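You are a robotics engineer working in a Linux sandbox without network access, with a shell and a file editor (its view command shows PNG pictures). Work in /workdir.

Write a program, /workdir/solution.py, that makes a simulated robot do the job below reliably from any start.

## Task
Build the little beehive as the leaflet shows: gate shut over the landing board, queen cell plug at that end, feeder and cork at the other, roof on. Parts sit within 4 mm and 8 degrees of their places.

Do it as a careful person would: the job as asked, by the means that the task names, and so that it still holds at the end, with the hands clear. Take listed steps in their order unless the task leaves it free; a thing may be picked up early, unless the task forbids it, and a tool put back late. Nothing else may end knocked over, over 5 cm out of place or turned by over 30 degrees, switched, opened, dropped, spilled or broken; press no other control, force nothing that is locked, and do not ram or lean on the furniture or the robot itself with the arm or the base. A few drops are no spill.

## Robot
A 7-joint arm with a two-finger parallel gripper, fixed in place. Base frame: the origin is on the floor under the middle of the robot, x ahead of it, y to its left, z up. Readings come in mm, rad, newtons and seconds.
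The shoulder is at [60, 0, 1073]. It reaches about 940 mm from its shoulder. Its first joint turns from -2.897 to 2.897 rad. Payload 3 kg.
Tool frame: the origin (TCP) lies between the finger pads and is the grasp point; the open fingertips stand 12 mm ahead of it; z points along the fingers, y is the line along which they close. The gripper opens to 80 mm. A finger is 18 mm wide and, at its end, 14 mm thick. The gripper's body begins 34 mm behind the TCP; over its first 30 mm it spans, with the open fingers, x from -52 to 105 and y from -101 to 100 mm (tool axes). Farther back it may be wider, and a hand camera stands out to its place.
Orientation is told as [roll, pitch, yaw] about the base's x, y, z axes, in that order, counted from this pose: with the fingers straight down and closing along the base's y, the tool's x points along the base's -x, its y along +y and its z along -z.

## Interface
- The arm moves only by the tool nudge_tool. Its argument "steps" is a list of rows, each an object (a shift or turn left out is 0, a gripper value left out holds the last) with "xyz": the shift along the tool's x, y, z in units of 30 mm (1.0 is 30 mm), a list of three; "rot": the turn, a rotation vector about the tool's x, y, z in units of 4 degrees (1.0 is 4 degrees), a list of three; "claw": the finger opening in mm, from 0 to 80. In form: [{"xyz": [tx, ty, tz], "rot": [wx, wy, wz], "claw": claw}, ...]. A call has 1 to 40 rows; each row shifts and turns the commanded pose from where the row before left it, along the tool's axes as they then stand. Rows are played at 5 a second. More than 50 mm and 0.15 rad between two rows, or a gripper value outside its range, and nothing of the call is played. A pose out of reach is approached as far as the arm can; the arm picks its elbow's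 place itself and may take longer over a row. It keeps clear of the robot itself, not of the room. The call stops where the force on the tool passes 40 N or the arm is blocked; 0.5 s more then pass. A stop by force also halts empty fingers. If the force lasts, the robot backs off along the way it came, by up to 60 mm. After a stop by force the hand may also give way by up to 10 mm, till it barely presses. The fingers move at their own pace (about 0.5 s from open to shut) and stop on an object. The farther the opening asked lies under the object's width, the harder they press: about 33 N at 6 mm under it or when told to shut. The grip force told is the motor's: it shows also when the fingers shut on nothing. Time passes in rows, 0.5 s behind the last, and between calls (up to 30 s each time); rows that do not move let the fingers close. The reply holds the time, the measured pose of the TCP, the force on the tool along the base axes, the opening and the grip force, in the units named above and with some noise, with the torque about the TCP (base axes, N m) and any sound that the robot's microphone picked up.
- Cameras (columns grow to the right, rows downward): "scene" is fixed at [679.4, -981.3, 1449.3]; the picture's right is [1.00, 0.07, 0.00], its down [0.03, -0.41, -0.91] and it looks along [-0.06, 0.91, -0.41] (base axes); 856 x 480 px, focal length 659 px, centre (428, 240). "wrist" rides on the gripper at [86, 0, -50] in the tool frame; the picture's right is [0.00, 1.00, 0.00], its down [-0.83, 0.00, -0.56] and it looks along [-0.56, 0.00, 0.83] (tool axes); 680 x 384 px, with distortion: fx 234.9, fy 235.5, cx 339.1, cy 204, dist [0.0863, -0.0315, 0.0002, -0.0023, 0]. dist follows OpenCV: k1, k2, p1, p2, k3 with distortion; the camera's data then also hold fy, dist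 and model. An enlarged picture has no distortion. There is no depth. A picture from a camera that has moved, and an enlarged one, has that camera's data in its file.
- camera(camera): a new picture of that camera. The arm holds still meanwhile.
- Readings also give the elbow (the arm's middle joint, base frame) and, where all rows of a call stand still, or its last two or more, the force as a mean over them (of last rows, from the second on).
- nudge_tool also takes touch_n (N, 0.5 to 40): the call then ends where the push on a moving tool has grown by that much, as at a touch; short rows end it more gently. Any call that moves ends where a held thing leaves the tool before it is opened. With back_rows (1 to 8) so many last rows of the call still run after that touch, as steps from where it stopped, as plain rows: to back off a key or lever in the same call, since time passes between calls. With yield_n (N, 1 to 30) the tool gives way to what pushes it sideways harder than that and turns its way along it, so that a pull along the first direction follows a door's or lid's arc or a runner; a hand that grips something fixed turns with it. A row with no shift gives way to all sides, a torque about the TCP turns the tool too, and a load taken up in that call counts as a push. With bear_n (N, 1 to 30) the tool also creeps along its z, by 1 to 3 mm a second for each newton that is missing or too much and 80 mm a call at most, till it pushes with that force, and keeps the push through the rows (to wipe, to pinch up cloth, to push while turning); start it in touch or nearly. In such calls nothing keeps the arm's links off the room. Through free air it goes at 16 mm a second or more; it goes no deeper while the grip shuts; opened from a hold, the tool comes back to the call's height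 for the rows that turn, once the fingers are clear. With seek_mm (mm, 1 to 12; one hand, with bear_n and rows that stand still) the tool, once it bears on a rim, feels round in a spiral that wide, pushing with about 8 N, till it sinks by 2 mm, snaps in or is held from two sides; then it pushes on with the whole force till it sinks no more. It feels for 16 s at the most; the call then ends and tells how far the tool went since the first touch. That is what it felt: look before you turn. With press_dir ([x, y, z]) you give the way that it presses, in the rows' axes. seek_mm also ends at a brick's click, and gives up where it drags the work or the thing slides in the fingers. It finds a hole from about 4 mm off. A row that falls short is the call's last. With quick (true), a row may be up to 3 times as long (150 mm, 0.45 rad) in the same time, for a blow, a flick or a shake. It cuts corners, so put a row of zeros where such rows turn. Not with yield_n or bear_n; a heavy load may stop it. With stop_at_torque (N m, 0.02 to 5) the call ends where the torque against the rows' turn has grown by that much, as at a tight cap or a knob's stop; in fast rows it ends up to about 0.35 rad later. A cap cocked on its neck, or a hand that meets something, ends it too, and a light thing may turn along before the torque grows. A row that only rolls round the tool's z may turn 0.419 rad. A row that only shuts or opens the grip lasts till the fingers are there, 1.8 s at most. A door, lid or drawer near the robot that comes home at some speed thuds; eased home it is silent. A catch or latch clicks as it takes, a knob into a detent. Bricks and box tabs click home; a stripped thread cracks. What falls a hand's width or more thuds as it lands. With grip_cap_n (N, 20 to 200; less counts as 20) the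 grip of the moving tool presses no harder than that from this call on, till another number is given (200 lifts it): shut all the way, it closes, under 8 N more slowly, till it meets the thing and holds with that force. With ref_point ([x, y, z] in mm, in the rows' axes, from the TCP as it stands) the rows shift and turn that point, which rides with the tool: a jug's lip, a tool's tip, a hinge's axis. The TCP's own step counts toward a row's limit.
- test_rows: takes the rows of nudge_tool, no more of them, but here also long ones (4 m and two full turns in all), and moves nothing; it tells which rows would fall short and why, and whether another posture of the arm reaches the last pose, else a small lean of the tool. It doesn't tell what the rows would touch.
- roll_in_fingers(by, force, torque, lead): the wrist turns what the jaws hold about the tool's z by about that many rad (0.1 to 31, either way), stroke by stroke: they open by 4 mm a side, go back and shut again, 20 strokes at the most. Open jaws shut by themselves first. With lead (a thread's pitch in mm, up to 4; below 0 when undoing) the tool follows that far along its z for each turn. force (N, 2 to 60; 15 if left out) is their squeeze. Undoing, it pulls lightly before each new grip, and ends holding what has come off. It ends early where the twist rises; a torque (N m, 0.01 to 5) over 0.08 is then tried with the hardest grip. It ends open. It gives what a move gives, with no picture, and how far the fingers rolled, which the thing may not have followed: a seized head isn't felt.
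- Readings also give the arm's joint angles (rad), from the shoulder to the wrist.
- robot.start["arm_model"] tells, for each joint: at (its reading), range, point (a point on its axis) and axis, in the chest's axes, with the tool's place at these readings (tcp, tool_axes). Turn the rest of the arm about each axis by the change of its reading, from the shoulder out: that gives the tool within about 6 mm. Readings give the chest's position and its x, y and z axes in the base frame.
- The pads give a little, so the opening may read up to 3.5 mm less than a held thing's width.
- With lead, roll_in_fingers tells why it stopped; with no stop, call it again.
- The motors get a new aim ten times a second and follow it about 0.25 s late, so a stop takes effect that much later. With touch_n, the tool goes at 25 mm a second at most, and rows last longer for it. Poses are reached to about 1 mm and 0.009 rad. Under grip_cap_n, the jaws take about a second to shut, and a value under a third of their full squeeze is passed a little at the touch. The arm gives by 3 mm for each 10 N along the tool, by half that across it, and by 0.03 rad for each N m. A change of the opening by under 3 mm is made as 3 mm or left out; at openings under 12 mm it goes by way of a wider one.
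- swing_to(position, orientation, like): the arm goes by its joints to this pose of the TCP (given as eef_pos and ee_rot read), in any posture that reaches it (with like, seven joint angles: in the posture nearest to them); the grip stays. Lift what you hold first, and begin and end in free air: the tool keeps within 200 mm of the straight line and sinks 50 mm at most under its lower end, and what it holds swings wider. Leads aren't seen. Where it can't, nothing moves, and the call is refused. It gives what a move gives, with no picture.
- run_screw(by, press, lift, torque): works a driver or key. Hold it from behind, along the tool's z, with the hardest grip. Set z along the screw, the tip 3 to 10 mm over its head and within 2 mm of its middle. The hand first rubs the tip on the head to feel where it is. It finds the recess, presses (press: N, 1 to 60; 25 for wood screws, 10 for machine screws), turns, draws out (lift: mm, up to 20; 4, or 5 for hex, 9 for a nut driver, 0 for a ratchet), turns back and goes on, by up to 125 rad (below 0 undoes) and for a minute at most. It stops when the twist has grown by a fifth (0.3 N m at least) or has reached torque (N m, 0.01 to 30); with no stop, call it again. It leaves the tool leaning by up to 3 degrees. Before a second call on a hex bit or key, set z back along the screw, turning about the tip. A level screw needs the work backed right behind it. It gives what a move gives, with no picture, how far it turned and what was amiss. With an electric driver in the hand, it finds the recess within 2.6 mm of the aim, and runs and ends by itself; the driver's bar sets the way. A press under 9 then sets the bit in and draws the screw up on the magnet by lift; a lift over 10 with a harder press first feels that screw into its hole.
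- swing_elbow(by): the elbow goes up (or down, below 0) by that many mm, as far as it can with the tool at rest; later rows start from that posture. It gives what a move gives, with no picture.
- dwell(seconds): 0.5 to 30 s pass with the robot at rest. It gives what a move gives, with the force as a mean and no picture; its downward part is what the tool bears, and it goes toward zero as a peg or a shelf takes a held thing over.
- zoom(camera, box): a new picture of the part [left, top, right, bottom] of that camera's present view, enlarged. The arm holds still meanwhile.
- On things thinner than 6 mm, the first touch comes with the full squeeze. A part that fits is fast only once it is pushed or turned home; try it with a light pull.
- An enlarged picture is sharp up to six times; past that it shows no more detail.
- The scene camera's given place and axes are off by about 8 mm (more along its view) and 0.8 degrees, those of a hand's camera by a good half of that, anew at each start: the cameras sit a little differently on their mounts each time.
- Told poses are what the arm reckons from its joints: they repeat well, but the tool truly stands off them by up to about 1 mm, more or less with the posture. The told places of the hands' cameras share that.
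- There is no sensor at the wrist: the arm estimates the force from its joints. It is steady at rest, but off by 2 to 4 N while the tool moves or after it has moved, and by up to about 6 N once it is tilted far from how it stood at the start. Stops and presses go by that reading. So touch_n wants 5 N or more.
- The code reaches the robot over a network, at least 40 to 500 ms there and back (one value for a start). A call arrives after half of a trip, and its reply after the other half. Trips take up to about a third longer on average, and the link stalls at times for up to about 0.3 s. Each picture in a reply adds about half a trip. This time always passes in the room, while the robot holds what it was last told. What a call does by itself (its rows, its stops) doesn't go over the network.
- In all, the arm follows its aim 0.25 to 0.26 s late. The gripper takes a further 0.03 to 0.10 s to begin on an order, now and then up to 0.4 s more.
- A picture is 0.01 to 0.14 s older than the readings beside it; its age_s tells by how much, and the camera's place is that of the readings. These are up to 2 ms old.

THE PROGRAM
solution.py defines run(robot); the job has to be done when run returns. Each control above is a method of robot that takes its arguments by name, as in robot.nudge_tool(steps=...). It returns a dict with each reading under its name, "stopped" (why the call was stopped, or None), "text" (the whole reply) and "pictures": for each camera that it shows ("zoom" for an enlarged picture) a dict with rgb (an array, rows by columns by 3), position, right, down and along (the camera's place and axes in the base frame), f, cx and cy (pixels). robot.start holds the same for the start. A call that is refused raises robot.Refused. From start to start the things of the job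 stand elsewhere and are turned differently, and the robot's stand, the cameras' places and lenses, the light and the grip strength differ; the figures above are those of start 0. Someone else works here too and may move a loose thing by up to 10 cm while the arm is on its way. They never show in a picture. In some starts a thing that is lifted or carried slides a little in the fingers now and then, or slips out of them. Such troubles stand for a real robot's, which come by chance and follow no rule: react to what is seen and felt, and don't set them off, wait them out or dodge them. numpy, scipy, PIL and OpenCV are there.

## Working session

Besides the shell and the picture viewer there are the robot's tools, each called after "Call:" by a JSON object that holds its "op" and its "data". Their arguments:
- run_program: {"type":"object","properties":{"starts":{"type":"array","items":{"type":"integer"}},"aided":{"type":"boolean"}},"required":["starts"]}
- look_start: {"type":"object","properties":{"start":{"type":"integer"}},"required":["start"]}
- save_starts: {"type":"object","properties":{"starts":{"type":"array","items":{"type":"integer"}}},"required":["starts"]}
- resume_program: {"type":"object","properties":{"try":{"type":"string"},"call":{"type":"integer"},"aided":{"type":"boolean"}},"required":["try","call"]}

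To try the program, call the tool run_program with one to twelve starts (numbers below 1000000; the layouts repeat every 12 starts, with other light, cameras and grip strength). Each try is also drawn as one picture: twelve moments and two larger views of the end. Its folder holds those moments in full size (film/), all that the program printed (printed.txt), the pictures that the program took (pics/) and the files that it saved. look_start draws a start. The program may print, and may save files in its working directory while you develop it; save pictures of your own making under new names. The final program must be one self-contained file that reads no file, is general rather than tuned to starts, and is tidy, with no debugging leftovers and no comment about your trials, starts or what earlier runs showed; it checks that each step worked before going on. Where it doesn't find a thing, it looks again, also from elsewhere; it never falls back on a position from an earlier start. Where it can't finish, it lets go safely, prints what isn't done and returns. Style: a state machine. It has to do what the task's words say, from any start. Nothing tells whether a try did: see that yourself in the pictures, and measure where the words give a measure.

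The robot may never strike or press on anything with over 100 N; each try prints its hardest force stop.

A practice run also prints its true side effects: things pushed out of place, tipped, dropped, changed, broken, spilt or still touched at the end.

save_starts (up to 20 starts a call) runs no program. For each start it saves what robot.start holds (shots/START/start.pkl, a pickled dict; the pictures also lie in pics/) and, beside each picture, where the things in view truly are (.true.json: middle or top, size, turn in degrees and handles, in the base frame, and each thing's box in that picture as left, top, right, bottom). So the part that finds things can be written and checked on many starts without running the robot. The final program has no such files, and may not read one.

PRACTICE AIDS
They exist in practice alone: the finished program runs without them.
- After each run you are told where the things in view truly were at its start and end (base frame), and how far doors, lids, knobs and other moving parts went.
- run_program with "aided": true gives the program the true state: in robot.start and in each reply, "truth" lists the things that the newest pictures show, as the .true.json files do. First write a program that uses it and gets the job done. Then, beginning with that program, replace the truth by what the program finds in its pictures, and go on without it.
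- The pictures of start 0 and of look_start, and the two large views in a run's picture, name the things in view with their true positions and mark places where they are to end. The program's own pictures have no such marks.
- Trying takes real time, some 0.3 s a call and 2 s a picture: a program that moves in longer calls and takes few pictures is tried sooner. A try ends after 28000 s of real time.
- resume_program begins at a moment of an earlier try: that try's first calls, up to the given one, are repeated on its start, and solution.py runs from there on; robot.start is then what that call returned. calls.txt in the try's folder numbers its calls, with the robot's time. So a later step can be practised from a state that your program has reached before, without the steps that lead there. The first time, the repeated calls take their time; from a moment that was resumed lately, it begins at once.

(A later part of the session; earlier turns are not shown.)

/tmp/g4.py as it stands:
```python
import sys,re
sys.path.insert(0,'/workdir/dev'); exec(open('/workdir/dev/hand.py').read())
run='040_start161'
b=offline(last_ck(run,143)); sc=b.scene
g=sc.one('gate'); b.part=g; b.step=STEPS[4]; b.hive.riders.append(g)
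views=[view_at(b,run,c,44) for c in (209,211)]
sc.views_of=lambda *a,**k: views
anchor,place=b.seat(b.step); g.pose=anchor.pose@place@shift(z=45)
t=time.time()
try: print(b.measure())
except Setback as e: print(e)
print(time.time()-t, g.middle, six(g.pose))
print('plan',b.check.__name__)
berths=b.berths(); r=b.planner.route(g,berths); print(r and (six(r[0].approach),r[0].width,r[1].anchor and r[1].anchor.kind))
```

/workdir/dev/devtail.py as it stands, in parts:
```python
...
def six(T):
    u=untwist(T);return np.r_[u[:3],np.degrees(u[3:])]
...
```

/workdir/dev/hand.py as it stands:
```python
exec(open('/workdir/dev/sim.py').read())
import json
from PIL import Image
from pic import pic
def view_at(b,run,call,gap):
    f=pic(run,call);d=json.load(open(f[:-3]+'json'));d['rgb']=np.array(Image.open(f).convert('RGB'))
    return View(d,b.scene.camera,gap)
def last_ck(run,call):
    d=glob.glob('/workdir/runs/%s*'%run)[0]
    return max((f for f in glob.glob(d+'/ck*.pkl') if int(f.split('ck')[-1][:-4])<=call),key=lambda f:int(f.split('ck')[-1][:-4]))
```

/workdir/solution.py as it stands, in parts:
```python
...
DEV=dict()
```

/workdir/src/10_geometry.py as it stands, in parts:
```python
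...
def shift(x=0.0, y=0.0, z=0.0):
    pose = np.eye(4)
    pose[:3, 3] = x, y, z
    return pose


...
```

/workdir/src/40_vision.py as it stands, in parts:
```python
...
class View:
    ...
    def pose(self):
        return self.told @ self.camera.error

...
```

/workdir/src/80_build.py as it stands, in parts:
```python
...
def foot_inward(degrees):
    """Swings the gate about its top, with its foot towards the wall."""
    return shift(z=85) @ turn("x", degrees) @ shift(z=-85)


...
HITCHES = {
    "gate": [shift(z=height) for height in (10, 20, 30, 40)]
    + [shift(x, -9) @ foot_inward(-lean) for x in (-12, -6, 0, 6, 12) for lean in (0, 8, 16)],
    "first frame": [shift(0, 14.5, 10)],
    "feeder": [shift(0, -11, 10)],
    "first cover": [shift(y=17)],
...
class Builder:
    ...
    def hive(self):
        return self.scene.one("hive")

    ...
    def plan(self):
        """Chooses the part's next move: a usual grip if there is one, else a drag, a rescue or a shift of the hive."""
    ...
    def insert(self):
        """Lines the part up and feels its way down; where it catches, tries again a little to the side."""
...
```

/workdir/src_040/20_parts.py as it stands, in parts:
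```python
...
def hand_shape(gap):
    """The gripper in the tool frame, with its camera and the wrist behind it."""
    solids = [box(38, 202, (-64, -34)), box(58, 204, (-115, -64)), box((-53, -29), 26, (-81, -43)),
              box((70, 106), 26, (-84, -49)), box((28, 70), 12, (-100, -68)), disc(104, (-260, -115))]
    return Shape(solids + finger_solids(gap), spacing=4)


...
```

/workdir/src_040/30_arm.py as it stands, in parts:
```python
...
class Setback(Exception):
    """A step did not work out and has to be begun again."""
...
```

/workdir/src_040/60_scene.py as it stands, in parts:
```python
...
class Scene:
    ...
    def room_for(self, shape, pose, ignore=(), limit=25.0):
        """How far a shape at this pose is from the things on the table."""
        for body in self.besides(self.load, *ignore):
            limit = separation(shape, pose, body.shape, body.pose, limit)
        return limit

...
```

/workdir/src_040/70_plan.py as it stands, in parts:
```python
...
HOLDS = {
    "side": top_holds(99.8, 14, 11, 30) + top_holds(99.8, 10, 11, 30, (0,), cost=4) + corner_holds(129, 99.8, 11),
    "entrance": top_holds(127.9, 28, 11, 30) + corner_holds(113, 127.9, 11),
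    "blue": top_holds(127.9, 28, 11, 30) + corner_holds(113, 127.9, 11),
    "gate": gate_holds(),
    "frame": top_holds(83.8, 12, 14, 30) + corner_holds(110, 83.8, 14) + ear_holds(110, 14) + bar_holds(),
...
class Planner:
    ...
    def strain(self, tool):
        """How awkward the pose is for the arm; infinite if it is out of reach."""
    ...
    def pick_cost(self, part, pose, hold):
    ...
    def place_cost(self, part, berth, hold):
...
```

View /tmp/m.png

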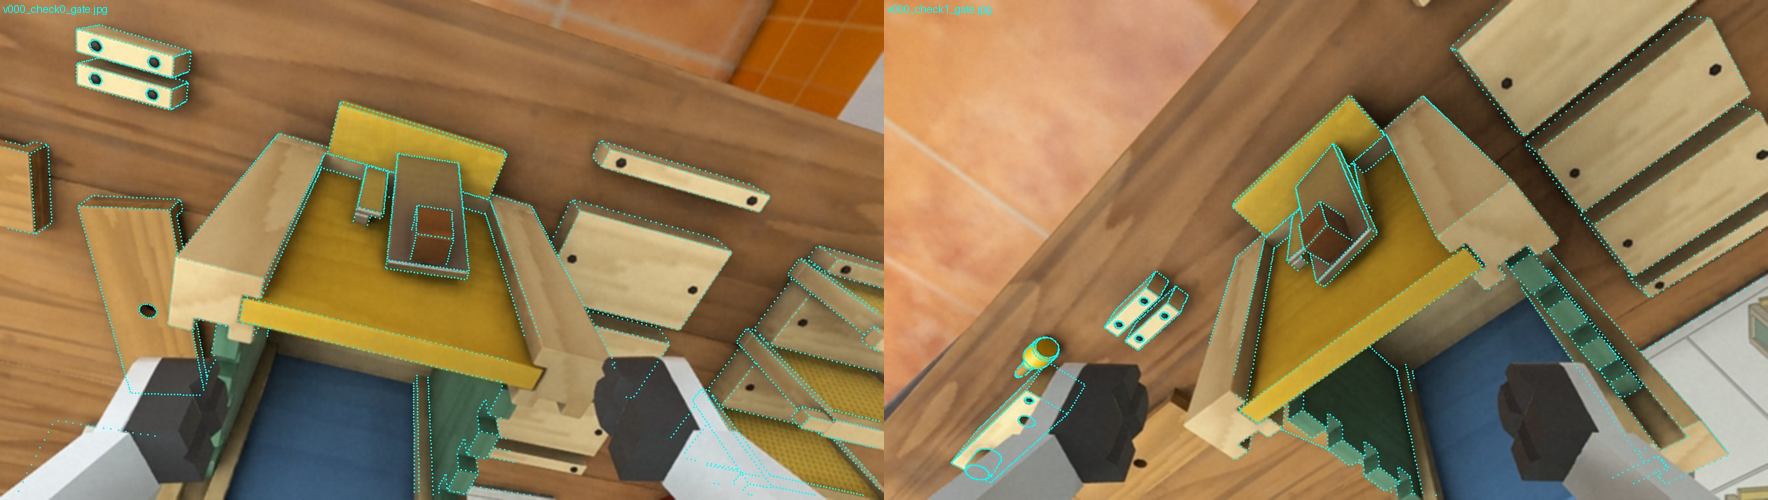

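```bash
cd /workdir; sed -n 160,506p src/70_plan.py
```

```text
PLATE_SHELVES = [("wall rack", (0, y, 18), range(0, 180, 30)) for y in (35, 105, 180)]
SYMMETRY = {"entrance": (0,), "gate": (0,), "plug": ALL_ROUND, "cork": ALL_ROUND}


@dataclasses.dataclass(eq=False)
class Berth:
    """Where a part is let go: a pose on its anchor, or in the room if there is none.

    The part is lined up by sight at each of the stops, which are heights over that pose, to within the
    tolerance.  It then goes down until it rests, or is let go there in the air if it is to drop.
    Above the last stop it may come in at a slant along its y axis.  Where it catches, it is tried
    again at the offsets of the search.  Once it is let go, it settles by the sway.
    """
    anchor: Body
    place: np.ndarray
    stops: tuple
    tolerance: tuple = (0.45, 0.45)
    drop: bool = False
    opening: float = 10.0
    room: float = 1.5
    force: float = 6.0
    seated: float = 4.5
    slant: float = 0.0
    search: tuple = ()
    sway: np.ndarray = dataclasses.field(default_factory=shift)
    price: float = 0.0

    @property
    def pose(self):
        return self.anchor.pose @ self.place if self.anchor else self.place

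    def over(self, height):
        return raised(self.pose, height) @ shift(y=self.slant * max(0, height - self.stops[-1]))

    def turns(self, yaws):
        return [dataclasses.replace(self, place=self.place @ turn("z", yaw), slant=self.slant * np.cos(np.radians(yaw)))
                for yaw in yaws]


def standoff(tool, distance=70):
    """A pose on the hand's way down to the tool pose."""
    return shift(*distance * unit(UP - tool[:3, 2])) @ tool


def draggable(body):
    """Whether the body lies so that fingertips pressed on its top can draw it over the table."""
    if body.kind in ("roof", "cover"):
        return body.pose[2, 2] > 0.9
    return body.kind in HOLDS and abs(body.pose[2, 1]) > 0.9


class Planner:
    """Chooses grips that suit both where a part is and where it is to go."""

    def __init__(self, scene):
        self.scene, self.arm = scene, scene.arm
        self.uneven, self.mishaps = [], collections.Counter()

    def strain(self, tool):
        """How awkward the pose is for the arm; infinite if it is out of reach."""
        if tool[2, 2] > -0.4:
            return np.inf
        spare, cramp, roll = self.arm.leeway(tool)
        if spare < 4 or cramp < 0 or roll < 4:
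            return np.inf
        return 12 / spare + 15 / (cramp + 4) + 15 / roll + (angle_between(tool[:3, 2], -UP) / 45) ** 2

    def pick_cost(self, part, pose, hold):
        tool = pose @ hold.approach
        cost = self.strain(tool) + hold.cost + 2 * self.mishaps[hold]
        if cost == np.inf or self.strain(standoff(tool)) == np.inf:
            return np.inf
        hand = hand_shape(round(hold.opening))
        if apply(tool, hand.points)[:, 2].min() < self.scene.table + 0.8:
            return np.inf
        room = 25
        for distance in (0, 15, 40, 70):
            room = self.scene.room_for(hand, standoff(tool, distance), [part], room)
            if room < 2 or separation(hand, standoff(tool, distance), part.shape, pose, 2) < 1:
                return np.inf
        return cost + 8 / room if self.scene.room_for_forearm(tool, [part]) > 5 else np.inf

    def place_cost(self, part, berth, hold):
        tool = berth.pose @ hold.pose
        cost = self.strain(tool) + self.strain(raised(tool, berth.stops[0]))
        if cost == np.inf:
            return np.inf
        hand = hand_shape(round(hold.width + berth.opening))
        if apply(tool, hand.points)[:, 2].min() < self.scene.table + 0.8:
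            return np.inf
        room = self.scene.room_for(hand, tool, [part])
        if room < berth.room or self.scene.room_for_forearm(tool, [part]) < 5:
            return np.inf
        return cost + 8 / max(room, 3) + berth.price

    def playable(self, pick, place):
        """Whether the robot itself agrees that it can make the moves."""
        way = [self.arm.aim]
        for tool in (pick, place):
            high = self.arm.within_reach(raised(tool, 120), 6)
            way += self.arm.arc(way[-1], high) + [tool, high]
        return self.arm.can_follow(way[1:])

    def even(self, place):
        """Whether no part has failed to come to rest near the place."""
        return all(apart(place, spot)[0] > 90 for spot in self.uneven)

    def stages(self, part):
        """Free places where the part can be set down to be gripped anew: in a slot, on a flat thing or on the table."""
        scene, pose = self.scene, self.arm.aim @ part.pose if part.held else part.pose
        if part.kind == "gate" and pose[2, 1] < -0.5:
            for slot in filter(self.even, itertools.chain(*map(gate_slots, scene.every("wall rack")))):
                place = slot @ shift(y=-2.8) @ laid("gate", "x", -17)
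                yield Berth(None, place, (30,), (3, 2), force=5, seated=9, sway=inv(place) @ slot @ GATE_IN_SLOT,
                            search=tuple(shift(y=y) for y in (4, -4, 8, -8)))
        stances, shelves = [STANCES[part.kind]], GATE_SHELVES if part.kind == "gate" else []
        if part.kind in ON_END and pose[2, 2] < 0.9:
            shelves = PLATE_SHELVES
            stances += [laid(part.kind, "y", ON_END[part.kind] * side) for side in SIGNS]
        foot_up = part.kind == "gate" and (pose[2, 1] < -0.5 or pose[2, 1] > 0.5 and pose[2, 2] < 0.1)
        if foot_up or part.kind in ON_END and abs(pose[2, 1]) > 0.5:
            stances += [laid(part.kind, "x", 90 * np.sign(pose[2, 1]))]
        stances = [shift(*-apply(stance, part.shape.middle)[:2]) @ stance for stance in stances]
        places = [body.pose @ shift(*spot) @ turn("z", yaw + 180 * half) for kind, spot, yaws in shelves
                  for body in scene.every(kind) for yaw in yaws for half in (0, 1)]
        places += [shift(*spot) @ turn("z", yaw) for spot in scene.free_spots(pose[:3, 3], 26, 52) for yaw in ALL_ROUND]
        for place, stance in itertools.product(places, stances):
            usable = self.even(place) and self.arm.polar(place)[1] < 790
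            if usable and scene.room_for(part.shape, raised(place @ stance, 10), [part], 9) > 7:
                on_knob = part.kind == "gate" and stance[2, 1] > 0.999
                yield Berth(None, place @ stance, (25,), tolerance=(1.5, 1.5), opening=14, room=1.2, force=5,
                            sway=GATE_OFF_KNOB if on_knob else shift())

    def direct(self, part, picks, berths):
        """The ways from the picks straight to the berths, the best first."""
        ways = [(cost + self.place_cost(part, berth, hold), hold, berth) for hold, cost in picks for berth in berths]
        return sorted((way for way in ways if way[0] < np.inf), key=lambda way: way[0])

    def staged(self, part, picks, berths, depth=3):
        """The ways from the picks to stages from where the berths, or else such stages, can be served."""
        onward = {}
        steady = [(hold, 0) for hold in HOLDS[part.kind] if hold.approach is hold.pose]
        for cost, hold, _ in self.direct(part, steady, berths):
            onward.setdefault(hold, cost)
        ways, useful = [], {}
        for stage in self.stages(part) if picks else ():
            costs = [cost + self.pick_cost(part, stage.pose @ stage.sway, hold) for hold, cost in onward.items()]
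            stage.price = min(costs, default=np.inf)
            if stage.price < np.inf:
                useful.setdefault(tuple(stage.pose[2, :3].round(1)), []).append(stage)
                ways += self.direct(part, picks[:12], [stage])[:1]
            if len(ways) >= 12:
                break
        if useful and not ways and depth > 1:
            best = [stage for alike in useful.values() for stage in sorted(alike, key=lambda stage: stage.price)[:12]]
            return self.staged(part, picks, best, depth - 1)
        return sorted(ways, key=lambda way: way[0])

    def picks(self, part, holds):
        """The holds by which the part can be taken as it lies, each with its cost, the best first."""
        picks = [(hold, self.pick_cost(part, part.pose, hold)) for hold in holds]
        return sorted((pick for pick in picks if pick[1] < np.inf), key=lambda pick: pick[1])

    def first_playable(self, part, ways):
        return next(((hold, berth) for _, hold, berth in ways[:6]
                     if self.playable(part.pose @ hold.approach, berth.pose @ hold.pose)), None)

    def route(self, part, berths):
        """The grip and the berth or stage for the part's next move, or None."""
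        picks = self.picks(part, HOLDS[part.kind])
        steady = [(hold, cost) for hold, cost in picks if hold.approach is hold.pose]
        way = self.first_playable(part, self.direct(part, steady, berths))
        if way or not picks or part.kind == "roof":
            return way
        return self.first_playable(part, self.staged(part, picks, berths))

    def rescue(self, part):
        """Any grip that lifts an awkwardly lying part out, and bare table to drop it on in a handier way; or None."""
        scene, usual, choices = self.scene, STANCES[part.kind], []
        picks = self.picks(part, odd_holds(part, scene.table))
        for (hold, cost), lean in itertools.product(picks, (0, -25, 25, -45, 45)):
            tilted = turn("y", lean) @ DOWN @ inv(hold.pose)
            amiss = np.linalg.norm((tilted - usual)[2, 2 if part.kind in PEGS else 0:3])
            foot = apply(tilted, part.shape.points)[:, 2].min()
            fall = max(0, foot + 2 - apply(turn("y", lean) @ DOWN, hand_shape(80).points)[:, 2].min())
            if fall < 15:
                tilted = shift(*-apply(tilted, part.shape.middle)[:2], fall - foot) @ tilted
                choices.append((cost + 12 * amiss + abs(lean) / 30 + fall / 5, hold, tilted))
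        spots = [spot for spot in scene.free_spots(scene.middle, 30, 120)
                 if 500 < np.hypot(*(spot - self.arm.shoulder)[:2]) < 750
                 and np.linalg.norm((spot - part.middle)[:2]) > 50]
        for cost, hold, tilted in sorted(choices, key=lambda choice: choice[0])[:40]:
            places = [shift(*spot) @ turn("z", yaw) @ tilted for spot in spots[:8] for yaw in ALL_ROUND]
            rooms = [scene.room_for(part.shape, place, [part], 40) for place in places]
            berths = [Berth(None, place, (30,), (3, 3), drop=True, force=5, seated=20, price=-room / 4)
                      for place, room in zip(places, rooms) if room > 8 and self.even(place)]
            way = self.first_playable(part, self.direct(part, [(hold, cost)], berths)[:2])
            if way:
                return way
        return None

    def way_out(self, tool):
        """The level shift, mostly none, that takes the gripped part out from under things before it is lifted."""
        def room(offset):
            steps = [offset / 2 + 2 * UP] + [offset + height * UP for height in (2, 8, 16, 25, 35)]
            return min(self.scene.room_for(shape, pose, limit=0) for step in steps
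                       for shape, pose in self.scene.carried(shift(*step) @ tool))

        offsets = [np.zeros(3)] + [length * turn("z", yaw)[:3, 0] for length in (15, 30) for yaw in range(0, 360, 30)]
        if room(offsets[0]) > -2.5:
            return offsets[0]
        return max(offsets, key=lambda offset: room(offset) - np.linalg.norm(offset) / 15)

    def refuge(self, part, width, home):
        """Where the held part can be set down as it is now gripped: where it came from or on a stage; else None."""
        hold = Hold(inv(part.pose), width, width)
        return next((berth for berth in itertools.chain([home], self.stages(part))
                     if self.even(berth.pose) and self.place_cost(part, berth, hold) < np.inf), None)

    def room_to_slide(self, part, offset):
        """The room round the part if it is shifted so; none if that is away from the robot or off the kit's area."""
        scene, middle = self.scene, part.middle + offset
        farthest = max(np.hypot(*(part.middle - self.arm.shoulder)[:2]) + 6, 760)
        if np.hypot(*(middle - self.arm.shoulder)[:2]) > farthest:
            return -np.inf
        if scene.depth_in_kit(middle) < min(scene.depth_in_kit(part.middle) - 1, -30):
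            return -np.inf
        return scene.room_for(part.shape, shift(*offset) @ part.pose, [part, *part.riders], 8)

    def slides(self, part, berths, step=10.0):
        """First strokes of free ways over the table to where the part can be gripped, the best first; a peg rolls."""
        axes, holds = step * levelled(part.pose)[:3, :2], HOLDS[part.kind]
        room = functools.lru_cache(None)(lambda cell: self.room_to_slide(part, axes @ cell))
        if part.kind in ("roof", "cover"):
            holds = {hold for _, hold, _ in self.direct(part, [(hold, 0) for hold in holds], berths)}

        def first_stroke(path):
            least = min(map(room, path)) - 1
            return axes @ next(cell for cell in path[::-1] if cell == path[1] or all(
                room(tuple(spot)) > least for spot in np.linspace((0, 0), cell, 12)))

        queue, seen, found = [(0.0, [(0, 0)])], set(), []
        while queue and queue[0][0] < min([450] + [25 * total for total, _ in found]):
            length, path = heapq.heappop(queue)
            if path[-1] in seen:
                continue
            seen.add(path[-1])
            cost = min([self.pick_cost(part, shift(*axes @ path[-1]) @ part.pose, hold) for hold in holds] + [np.inf])
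            if cost < np.inf and length:
                found.append((cost + length / 25, path))
            for move in itertools.product((-1, 0, 1), (0,) if part.kind in PEGS else (-1, 0, 1)):
                cell = path[-1][0] + move[0], path[-1][1] + move[1]
                if cell not in seen and room(cell) > min(room((0, 0)), 0) - 1:
                    heapq.heappush(queue, (length + step * np.hypot(*move) + 3 * (8 - room(cell)), path + [cell]))
        return [first_stroke(path) for _, path in sorted(found)[:6]]

    def dragging(self, part, stroke):
        """The part, where the shut fingertips are to press on its top and how far to draw it from there; or None."""
        upward = part.shape.normals @ part.pose[2, :3]
        upward = upward > upward.max() - 0.05
        levels = np.round((part.shape.skin * part.shape.normals).sum(1), 1)
        level = max(set(levels[upward]), key=lambda value: (levels[upward] == value).sum() + value)
        spots = apply(part.pose, part.shape.skin[upward & (levels == level)])
        middle, inward = spots.mean(0), unit((self.arm.shoulder - part.middle) * (1, 1, 0))
        if part.kind in PEGS:
            middle = apply(part.pose, 7 * UP) + 10 * UP - 6 * unit(stroke)
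        spans = ((spots - middle) @ inward).max(), ((spots - middle) @ unit(stroke)).max()
        leans = [(lean, 0) for lean in range(0, 50, 5)] + list(itertools.product((8, 15, 28), range(30, 360, 30)))
        corners = np.array([(9 * a, 14.4 * b, FINGERTIP) for a in SIGNS for b in SIGNS])
        options = []
        for ahead in spans[0] - np.array([50, 30, 18, 8, 2]) if part.kind == "roof" else (0,):
            point = middle + ahead * inward
            way = unit(stroke) * min(np.linalg.norm(stroke) * 1.15, max(16 if ahead else 32, 1.6 * (spans[1] - ahead)))
            for (lean, side), roll in itertools.product(leans, range(-90, 181, 15)):
                tool = turn("z", heading(-inward) + side) @ turn("y", -lean) @ turn("z", roll - side) @ DOWN
                tips = apply(tool, corners)
                edge = tips[tips[:, 2] < (np.sort(tips[:, 2])[1] + 0.1 if part.kind in PEGS else tips[:, 2].min() + 1)]
                if part.kind in PEGS and np.ptp(edge @ unit(stroke)) < 20:
                    continue
                tool = shift(*point - (*edge.mean(0)[:2], edge[:, 2].min())) @ tool
                strain = max(self.strain(tool), self.strain(shift(*way) @ tool), self.strain(standoff(tool, 40)))
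                cost = strain + abs(roll) / 400 + lean / 15 + ahead / 40 + 30 / np.linalg.norm(way)
                options.append((cost, tool, way))
        for cost, tool, way in sorted(options, key=lambda option: option[0]):
            if cost == np.inf:
                break
            poses = tool, shift(*way) @ tool, standoff(tool, 40)
            clear = part.kind in PEGS or separation(hand_shape(0), raised(tool, 10), part.shape, part.pose, 6) > 5
            if clear and all(self.scene.room_for(hand_shape(0), pose, [part], 5) > 4 for pose in poses):
                return part, tool, way
        return None

    def pulls(self, part, berths):
        """Yields bodies to drag, each with a stroke: the part, to move or topple it, then neighbours in the way."""
        scene = self.scene
        if draggable(part):
            yield from ((part, stroke) for stroke in self.slides(part, berths))
        elif part.kind == "gate" and abs(part.pose[2, 0]) > 0.4:
            strokes = [30 * side * unit(part.pose[:3, 1] * (1, 1, 0)) for side in (-1, 1)]
            yield from ((part, stroke)
                        for stroke in strokes if min(self.room_to_slide(part, stroke * k) for k in (0.4, 0.8)) > 0)
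        neighbours = [body for body in scene.besides(part, *scene.one("hive").riders)
                      if draggable(body) and separation(part.shape, part.pose, body.shape, body.pose, 60) < 60]
        for body in sorted(neighbours, key=lambda body: -body.shape.radius):
            scene.bodies.remove(body)
            helps = self.route(part, berths) or (draggable(part) and self.slides(part, berths))
            scene.bodies.append(body)
            if not helps:
                continue
            strokes = [length * turn("z", yaw)[:3, 0] for length in (55, 30) for yaw in range(0, 360, 20)]
            least = min(self.room_to_slide(body, np.zeros(3)), 3) - 1
            gains = [(separation(part.shape, part.pose, body.shape, shift(*stroke) @ body.pose, 120), k)
                     for k, stroke in enumerate(strokes)
                     if all(self.room_to_slide(body, stroke * share) > least for share in (0.25, 0.5, 0.75, 1))]
            now = separation(part.shape, part.pose, body.shape, body.pose, 120)
            yield from ((body, strokes[k]) for gap, k in sorted(gains, reverse=True)[:4] if gap > now + 8)

    def pull(self, part, berths):
        """The first of those drags that the hand can make, or None."""
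        return next(filter(None, itertools.starmap(self.dragging, self.pulls(part, berths))), None)

    def servable(self, part, berths):
        """Whether the hand, with a usual grip on the part, can get to one of the berths."""
        return any(self.place_cost(part, berth, hold) < np.inf for hold in HOLDS[part.kind] if hold.cost < 4
                   for berth in berths)

    def haul(self, suits):
        """A grip on a post of the hive and the shortest free stroke after which the hive stands as suits; or None."""
        hive = self.scene.one("hive")
        start, least = hive.pose, min(self.room_to_slide(hive, np.zeros(3)), 3) - 1
        best_place = self.arm.from_polar([self.scene.bearing, 600, self.scene.table, 0, 0, 0])[:3, 3]

        def suits_after(stroke):
            hive.put(shift(*stroke) @ start)
            verdict = suits()
            hive.put(start)
            return verdict

        for length in (25, 35, 45, 60, 80, 100):
            strokes = [length * turn("z", yaw)[:3, 0] for yaw in range(0, 360, 15)]
            for stroke in sorted(strokes, key=lambda stroke: np.linalg.norm(start[:3, 3] + stroke - best_place)):
                if all(self.room_to_slide(hive, stroke * share) > least for share in (0.25, 0.5, 0.75, 1)):
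                    if suits_after(stroke) and suits_after(stroke - 12 * unit(stroke)):
                        for hold, _ in self.picks(hive, POST_HOLDS):
                            if self.strain(shift(*stroke) @ start @ hold.pose) < np.inf:
                                return hold, stroke
        return None
```

```bash
cd /workdir; cat >> /tmp/g4.py <<'EOF'
for h in HOLDS['gate'][:22]:
    P=b.planner; tool=g.pose@h.approach; hand=hand_shape(round(h.opening))
    print(six(h.approach).round(),h.width,'pick %.1f'%P.pick_cost(g,g.pose,h),'strain %.1f'%P.strain(tool),'room %.1f'%sc.room_for(hand,tool,[g]),np.round([P.place_cost(g,x,h) for x in berths],1))
t=time.time(); s=b.plan(); print(s.__name__, time.time()-t, b.hold and six(b.hold.approach), b.berth and six(b.berth.pose))
EOF
python3 /tmp/g4.py | tail -26
```

```text
None
[  0.  -8.  94.   0. 180.   0.] 20 pick inf strain 0.7 room -6.0 [ inf  inf 51.7]
[   0.   -8.   94. -180.    0.    0.] 20 pick inf strain 0.5 room -6.0 [inf inf 51.]
[   0.  -13.   88. -127.  127.    0.] 16 pick inf strain 0.5 room -8.7 [46.9 48.2 49.4]
[  0. -13.  88. 127. 127.  -0.] 16 pick inf strain 1.0 room -8.7 [47.8 49.1 50.3]
[   0.  -13.   89.  123. -123.   10.] 16 pick inf strain 0.6 room -10.7 [46.7 48.  49.2]
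[  0. -13.  89. 123. 123. -10.] 16 pick inf strain 1.1 room -10.7 [47.6 48.9 50.1]
[   0.  -14.   88. -119.  119.   16.] 16 pick inf strain 0.5 room -4.9 [48.1 49.5 50.8]
[   0.  -14.   88. -119. -119.  -16.] 16 pick inf strain 1.2 room -4.9 [49.2 50.6 51.9]
[   0.  -15.   87. -110.  110.   30.] 16 pick inf strain 1.5 room -3.8 [inf inf inf]
[   0.  -15.   87. -110. -110.  -30.] 16 pick inf strain inf room -3.8 [inf inf inf]
[   0.  -20.   79. -101.  101.   42.] 16 pick inf strain inf room 5.6 [inf inf inf]
[   0.  -20.   79. -101. -101.  -42.] 16 pick inf strain inf room 5.6 [inf inf inf]
[  0. -20.  79. -94.  94.  49.] 16 pick inf strain inf room 6.0 [inf inf inf]
[  0. -20.  79. -94. -94. -49.] 16 pick inf strain inf room 6.0 [inf inf inf]
[   0.   -4.   89.  109. -109.   31.] 36 pick inf strain 1.3 room -14.3 [49.1 50.4 51.6]
[  0.  -4.  89. 109. 109. -31.] 36 pick inf strain 1.8 room -14.3 [50.  51.3 52.5]
[   0.   -2.   91.  105. -105.   37.] 36 pick inf strain 1.6 room -15.0 [49.6 50.9 52.1]
[  0.  -2.  91. 105. 105. -37.] 36 pick inf strain 2.1 room -15.0 [50.4 51.7 52.9]
[   0.   -1.   92.  100. -100.   43.] 36 pick inf strain 2.0 room -11.6 [50.1 51.4 52.6]
[  0.  -1.  92. 100. 100. -43.] 36 pick inf strain 2.5 room -11.6 [50.9 52.2 53.4]
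[  0.   1.  93.  97. -97.  46.] 36 pick inf strain 2.3 room -12.3 [50.5 51.8 53. ]
[  0.   1.  93.  97.  97. -46.] 36 pick inf strain 2.8 room -12.3 [51.4 52.7 53.9]
  RESCUE 16.80825044864187
  route hold [  -0.6   -19.81   84.55 -105.61  119.34   25.93] tool polar [ 41.91 458.49 850.35   0.01  -0.26   3.09] berth None [ 20.76 715.2  815.16   0.78   0.13  99.24]
grasp 17.625743627548218 [  -0.6   -19.81   84.55 -105.61  119.34   25.93] [706.16 293.51 741.56  19.1    2.57  36.12]
```

```bash
cd /workdir; python3 - <<'EOF'
import sys; sys.path.insert(0,'/workdir/dev'); from ed import sub
sub('80_','''            self.hive.riders.remove(part)
            raise Setback(f"the {self.step.name} is not at its place")
''','''            self.hive.riders.remove(part)
            part.lost = True
            raise Setback(f"the {self.step.name} is not at its place")
''')
sub('80_','''    "gate": [shift(z=height) for height in (10, 20, 30, 40)]
    + [shift(x, -9) @ foot_inward(-lean) for x in (-12, -6, 0, 6, 12) for lean in (0, 8, 16)],
''','''    "gate": [*(shift(z=height) for height in (10, 20, 30, 40)),
             *(shift(x, -9) @ foot_inward(-lean) for x in (-12, -6, 0, 6, 12) for lean in (0, 8, 16))],
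''')
EOF
./mk "dict()"; ./dryall 2>&1 | tail -30
```

```text
2687 solution.py
00:10  roof | 01:10  roof | 02:12  roof | 03:10  roof | 04:12  roof | 05:12  roof | 06:10  roof | 07:12  roof | 08:11  roof | 09:14  roof | 10:12  roof | 11:13  roof | 
```

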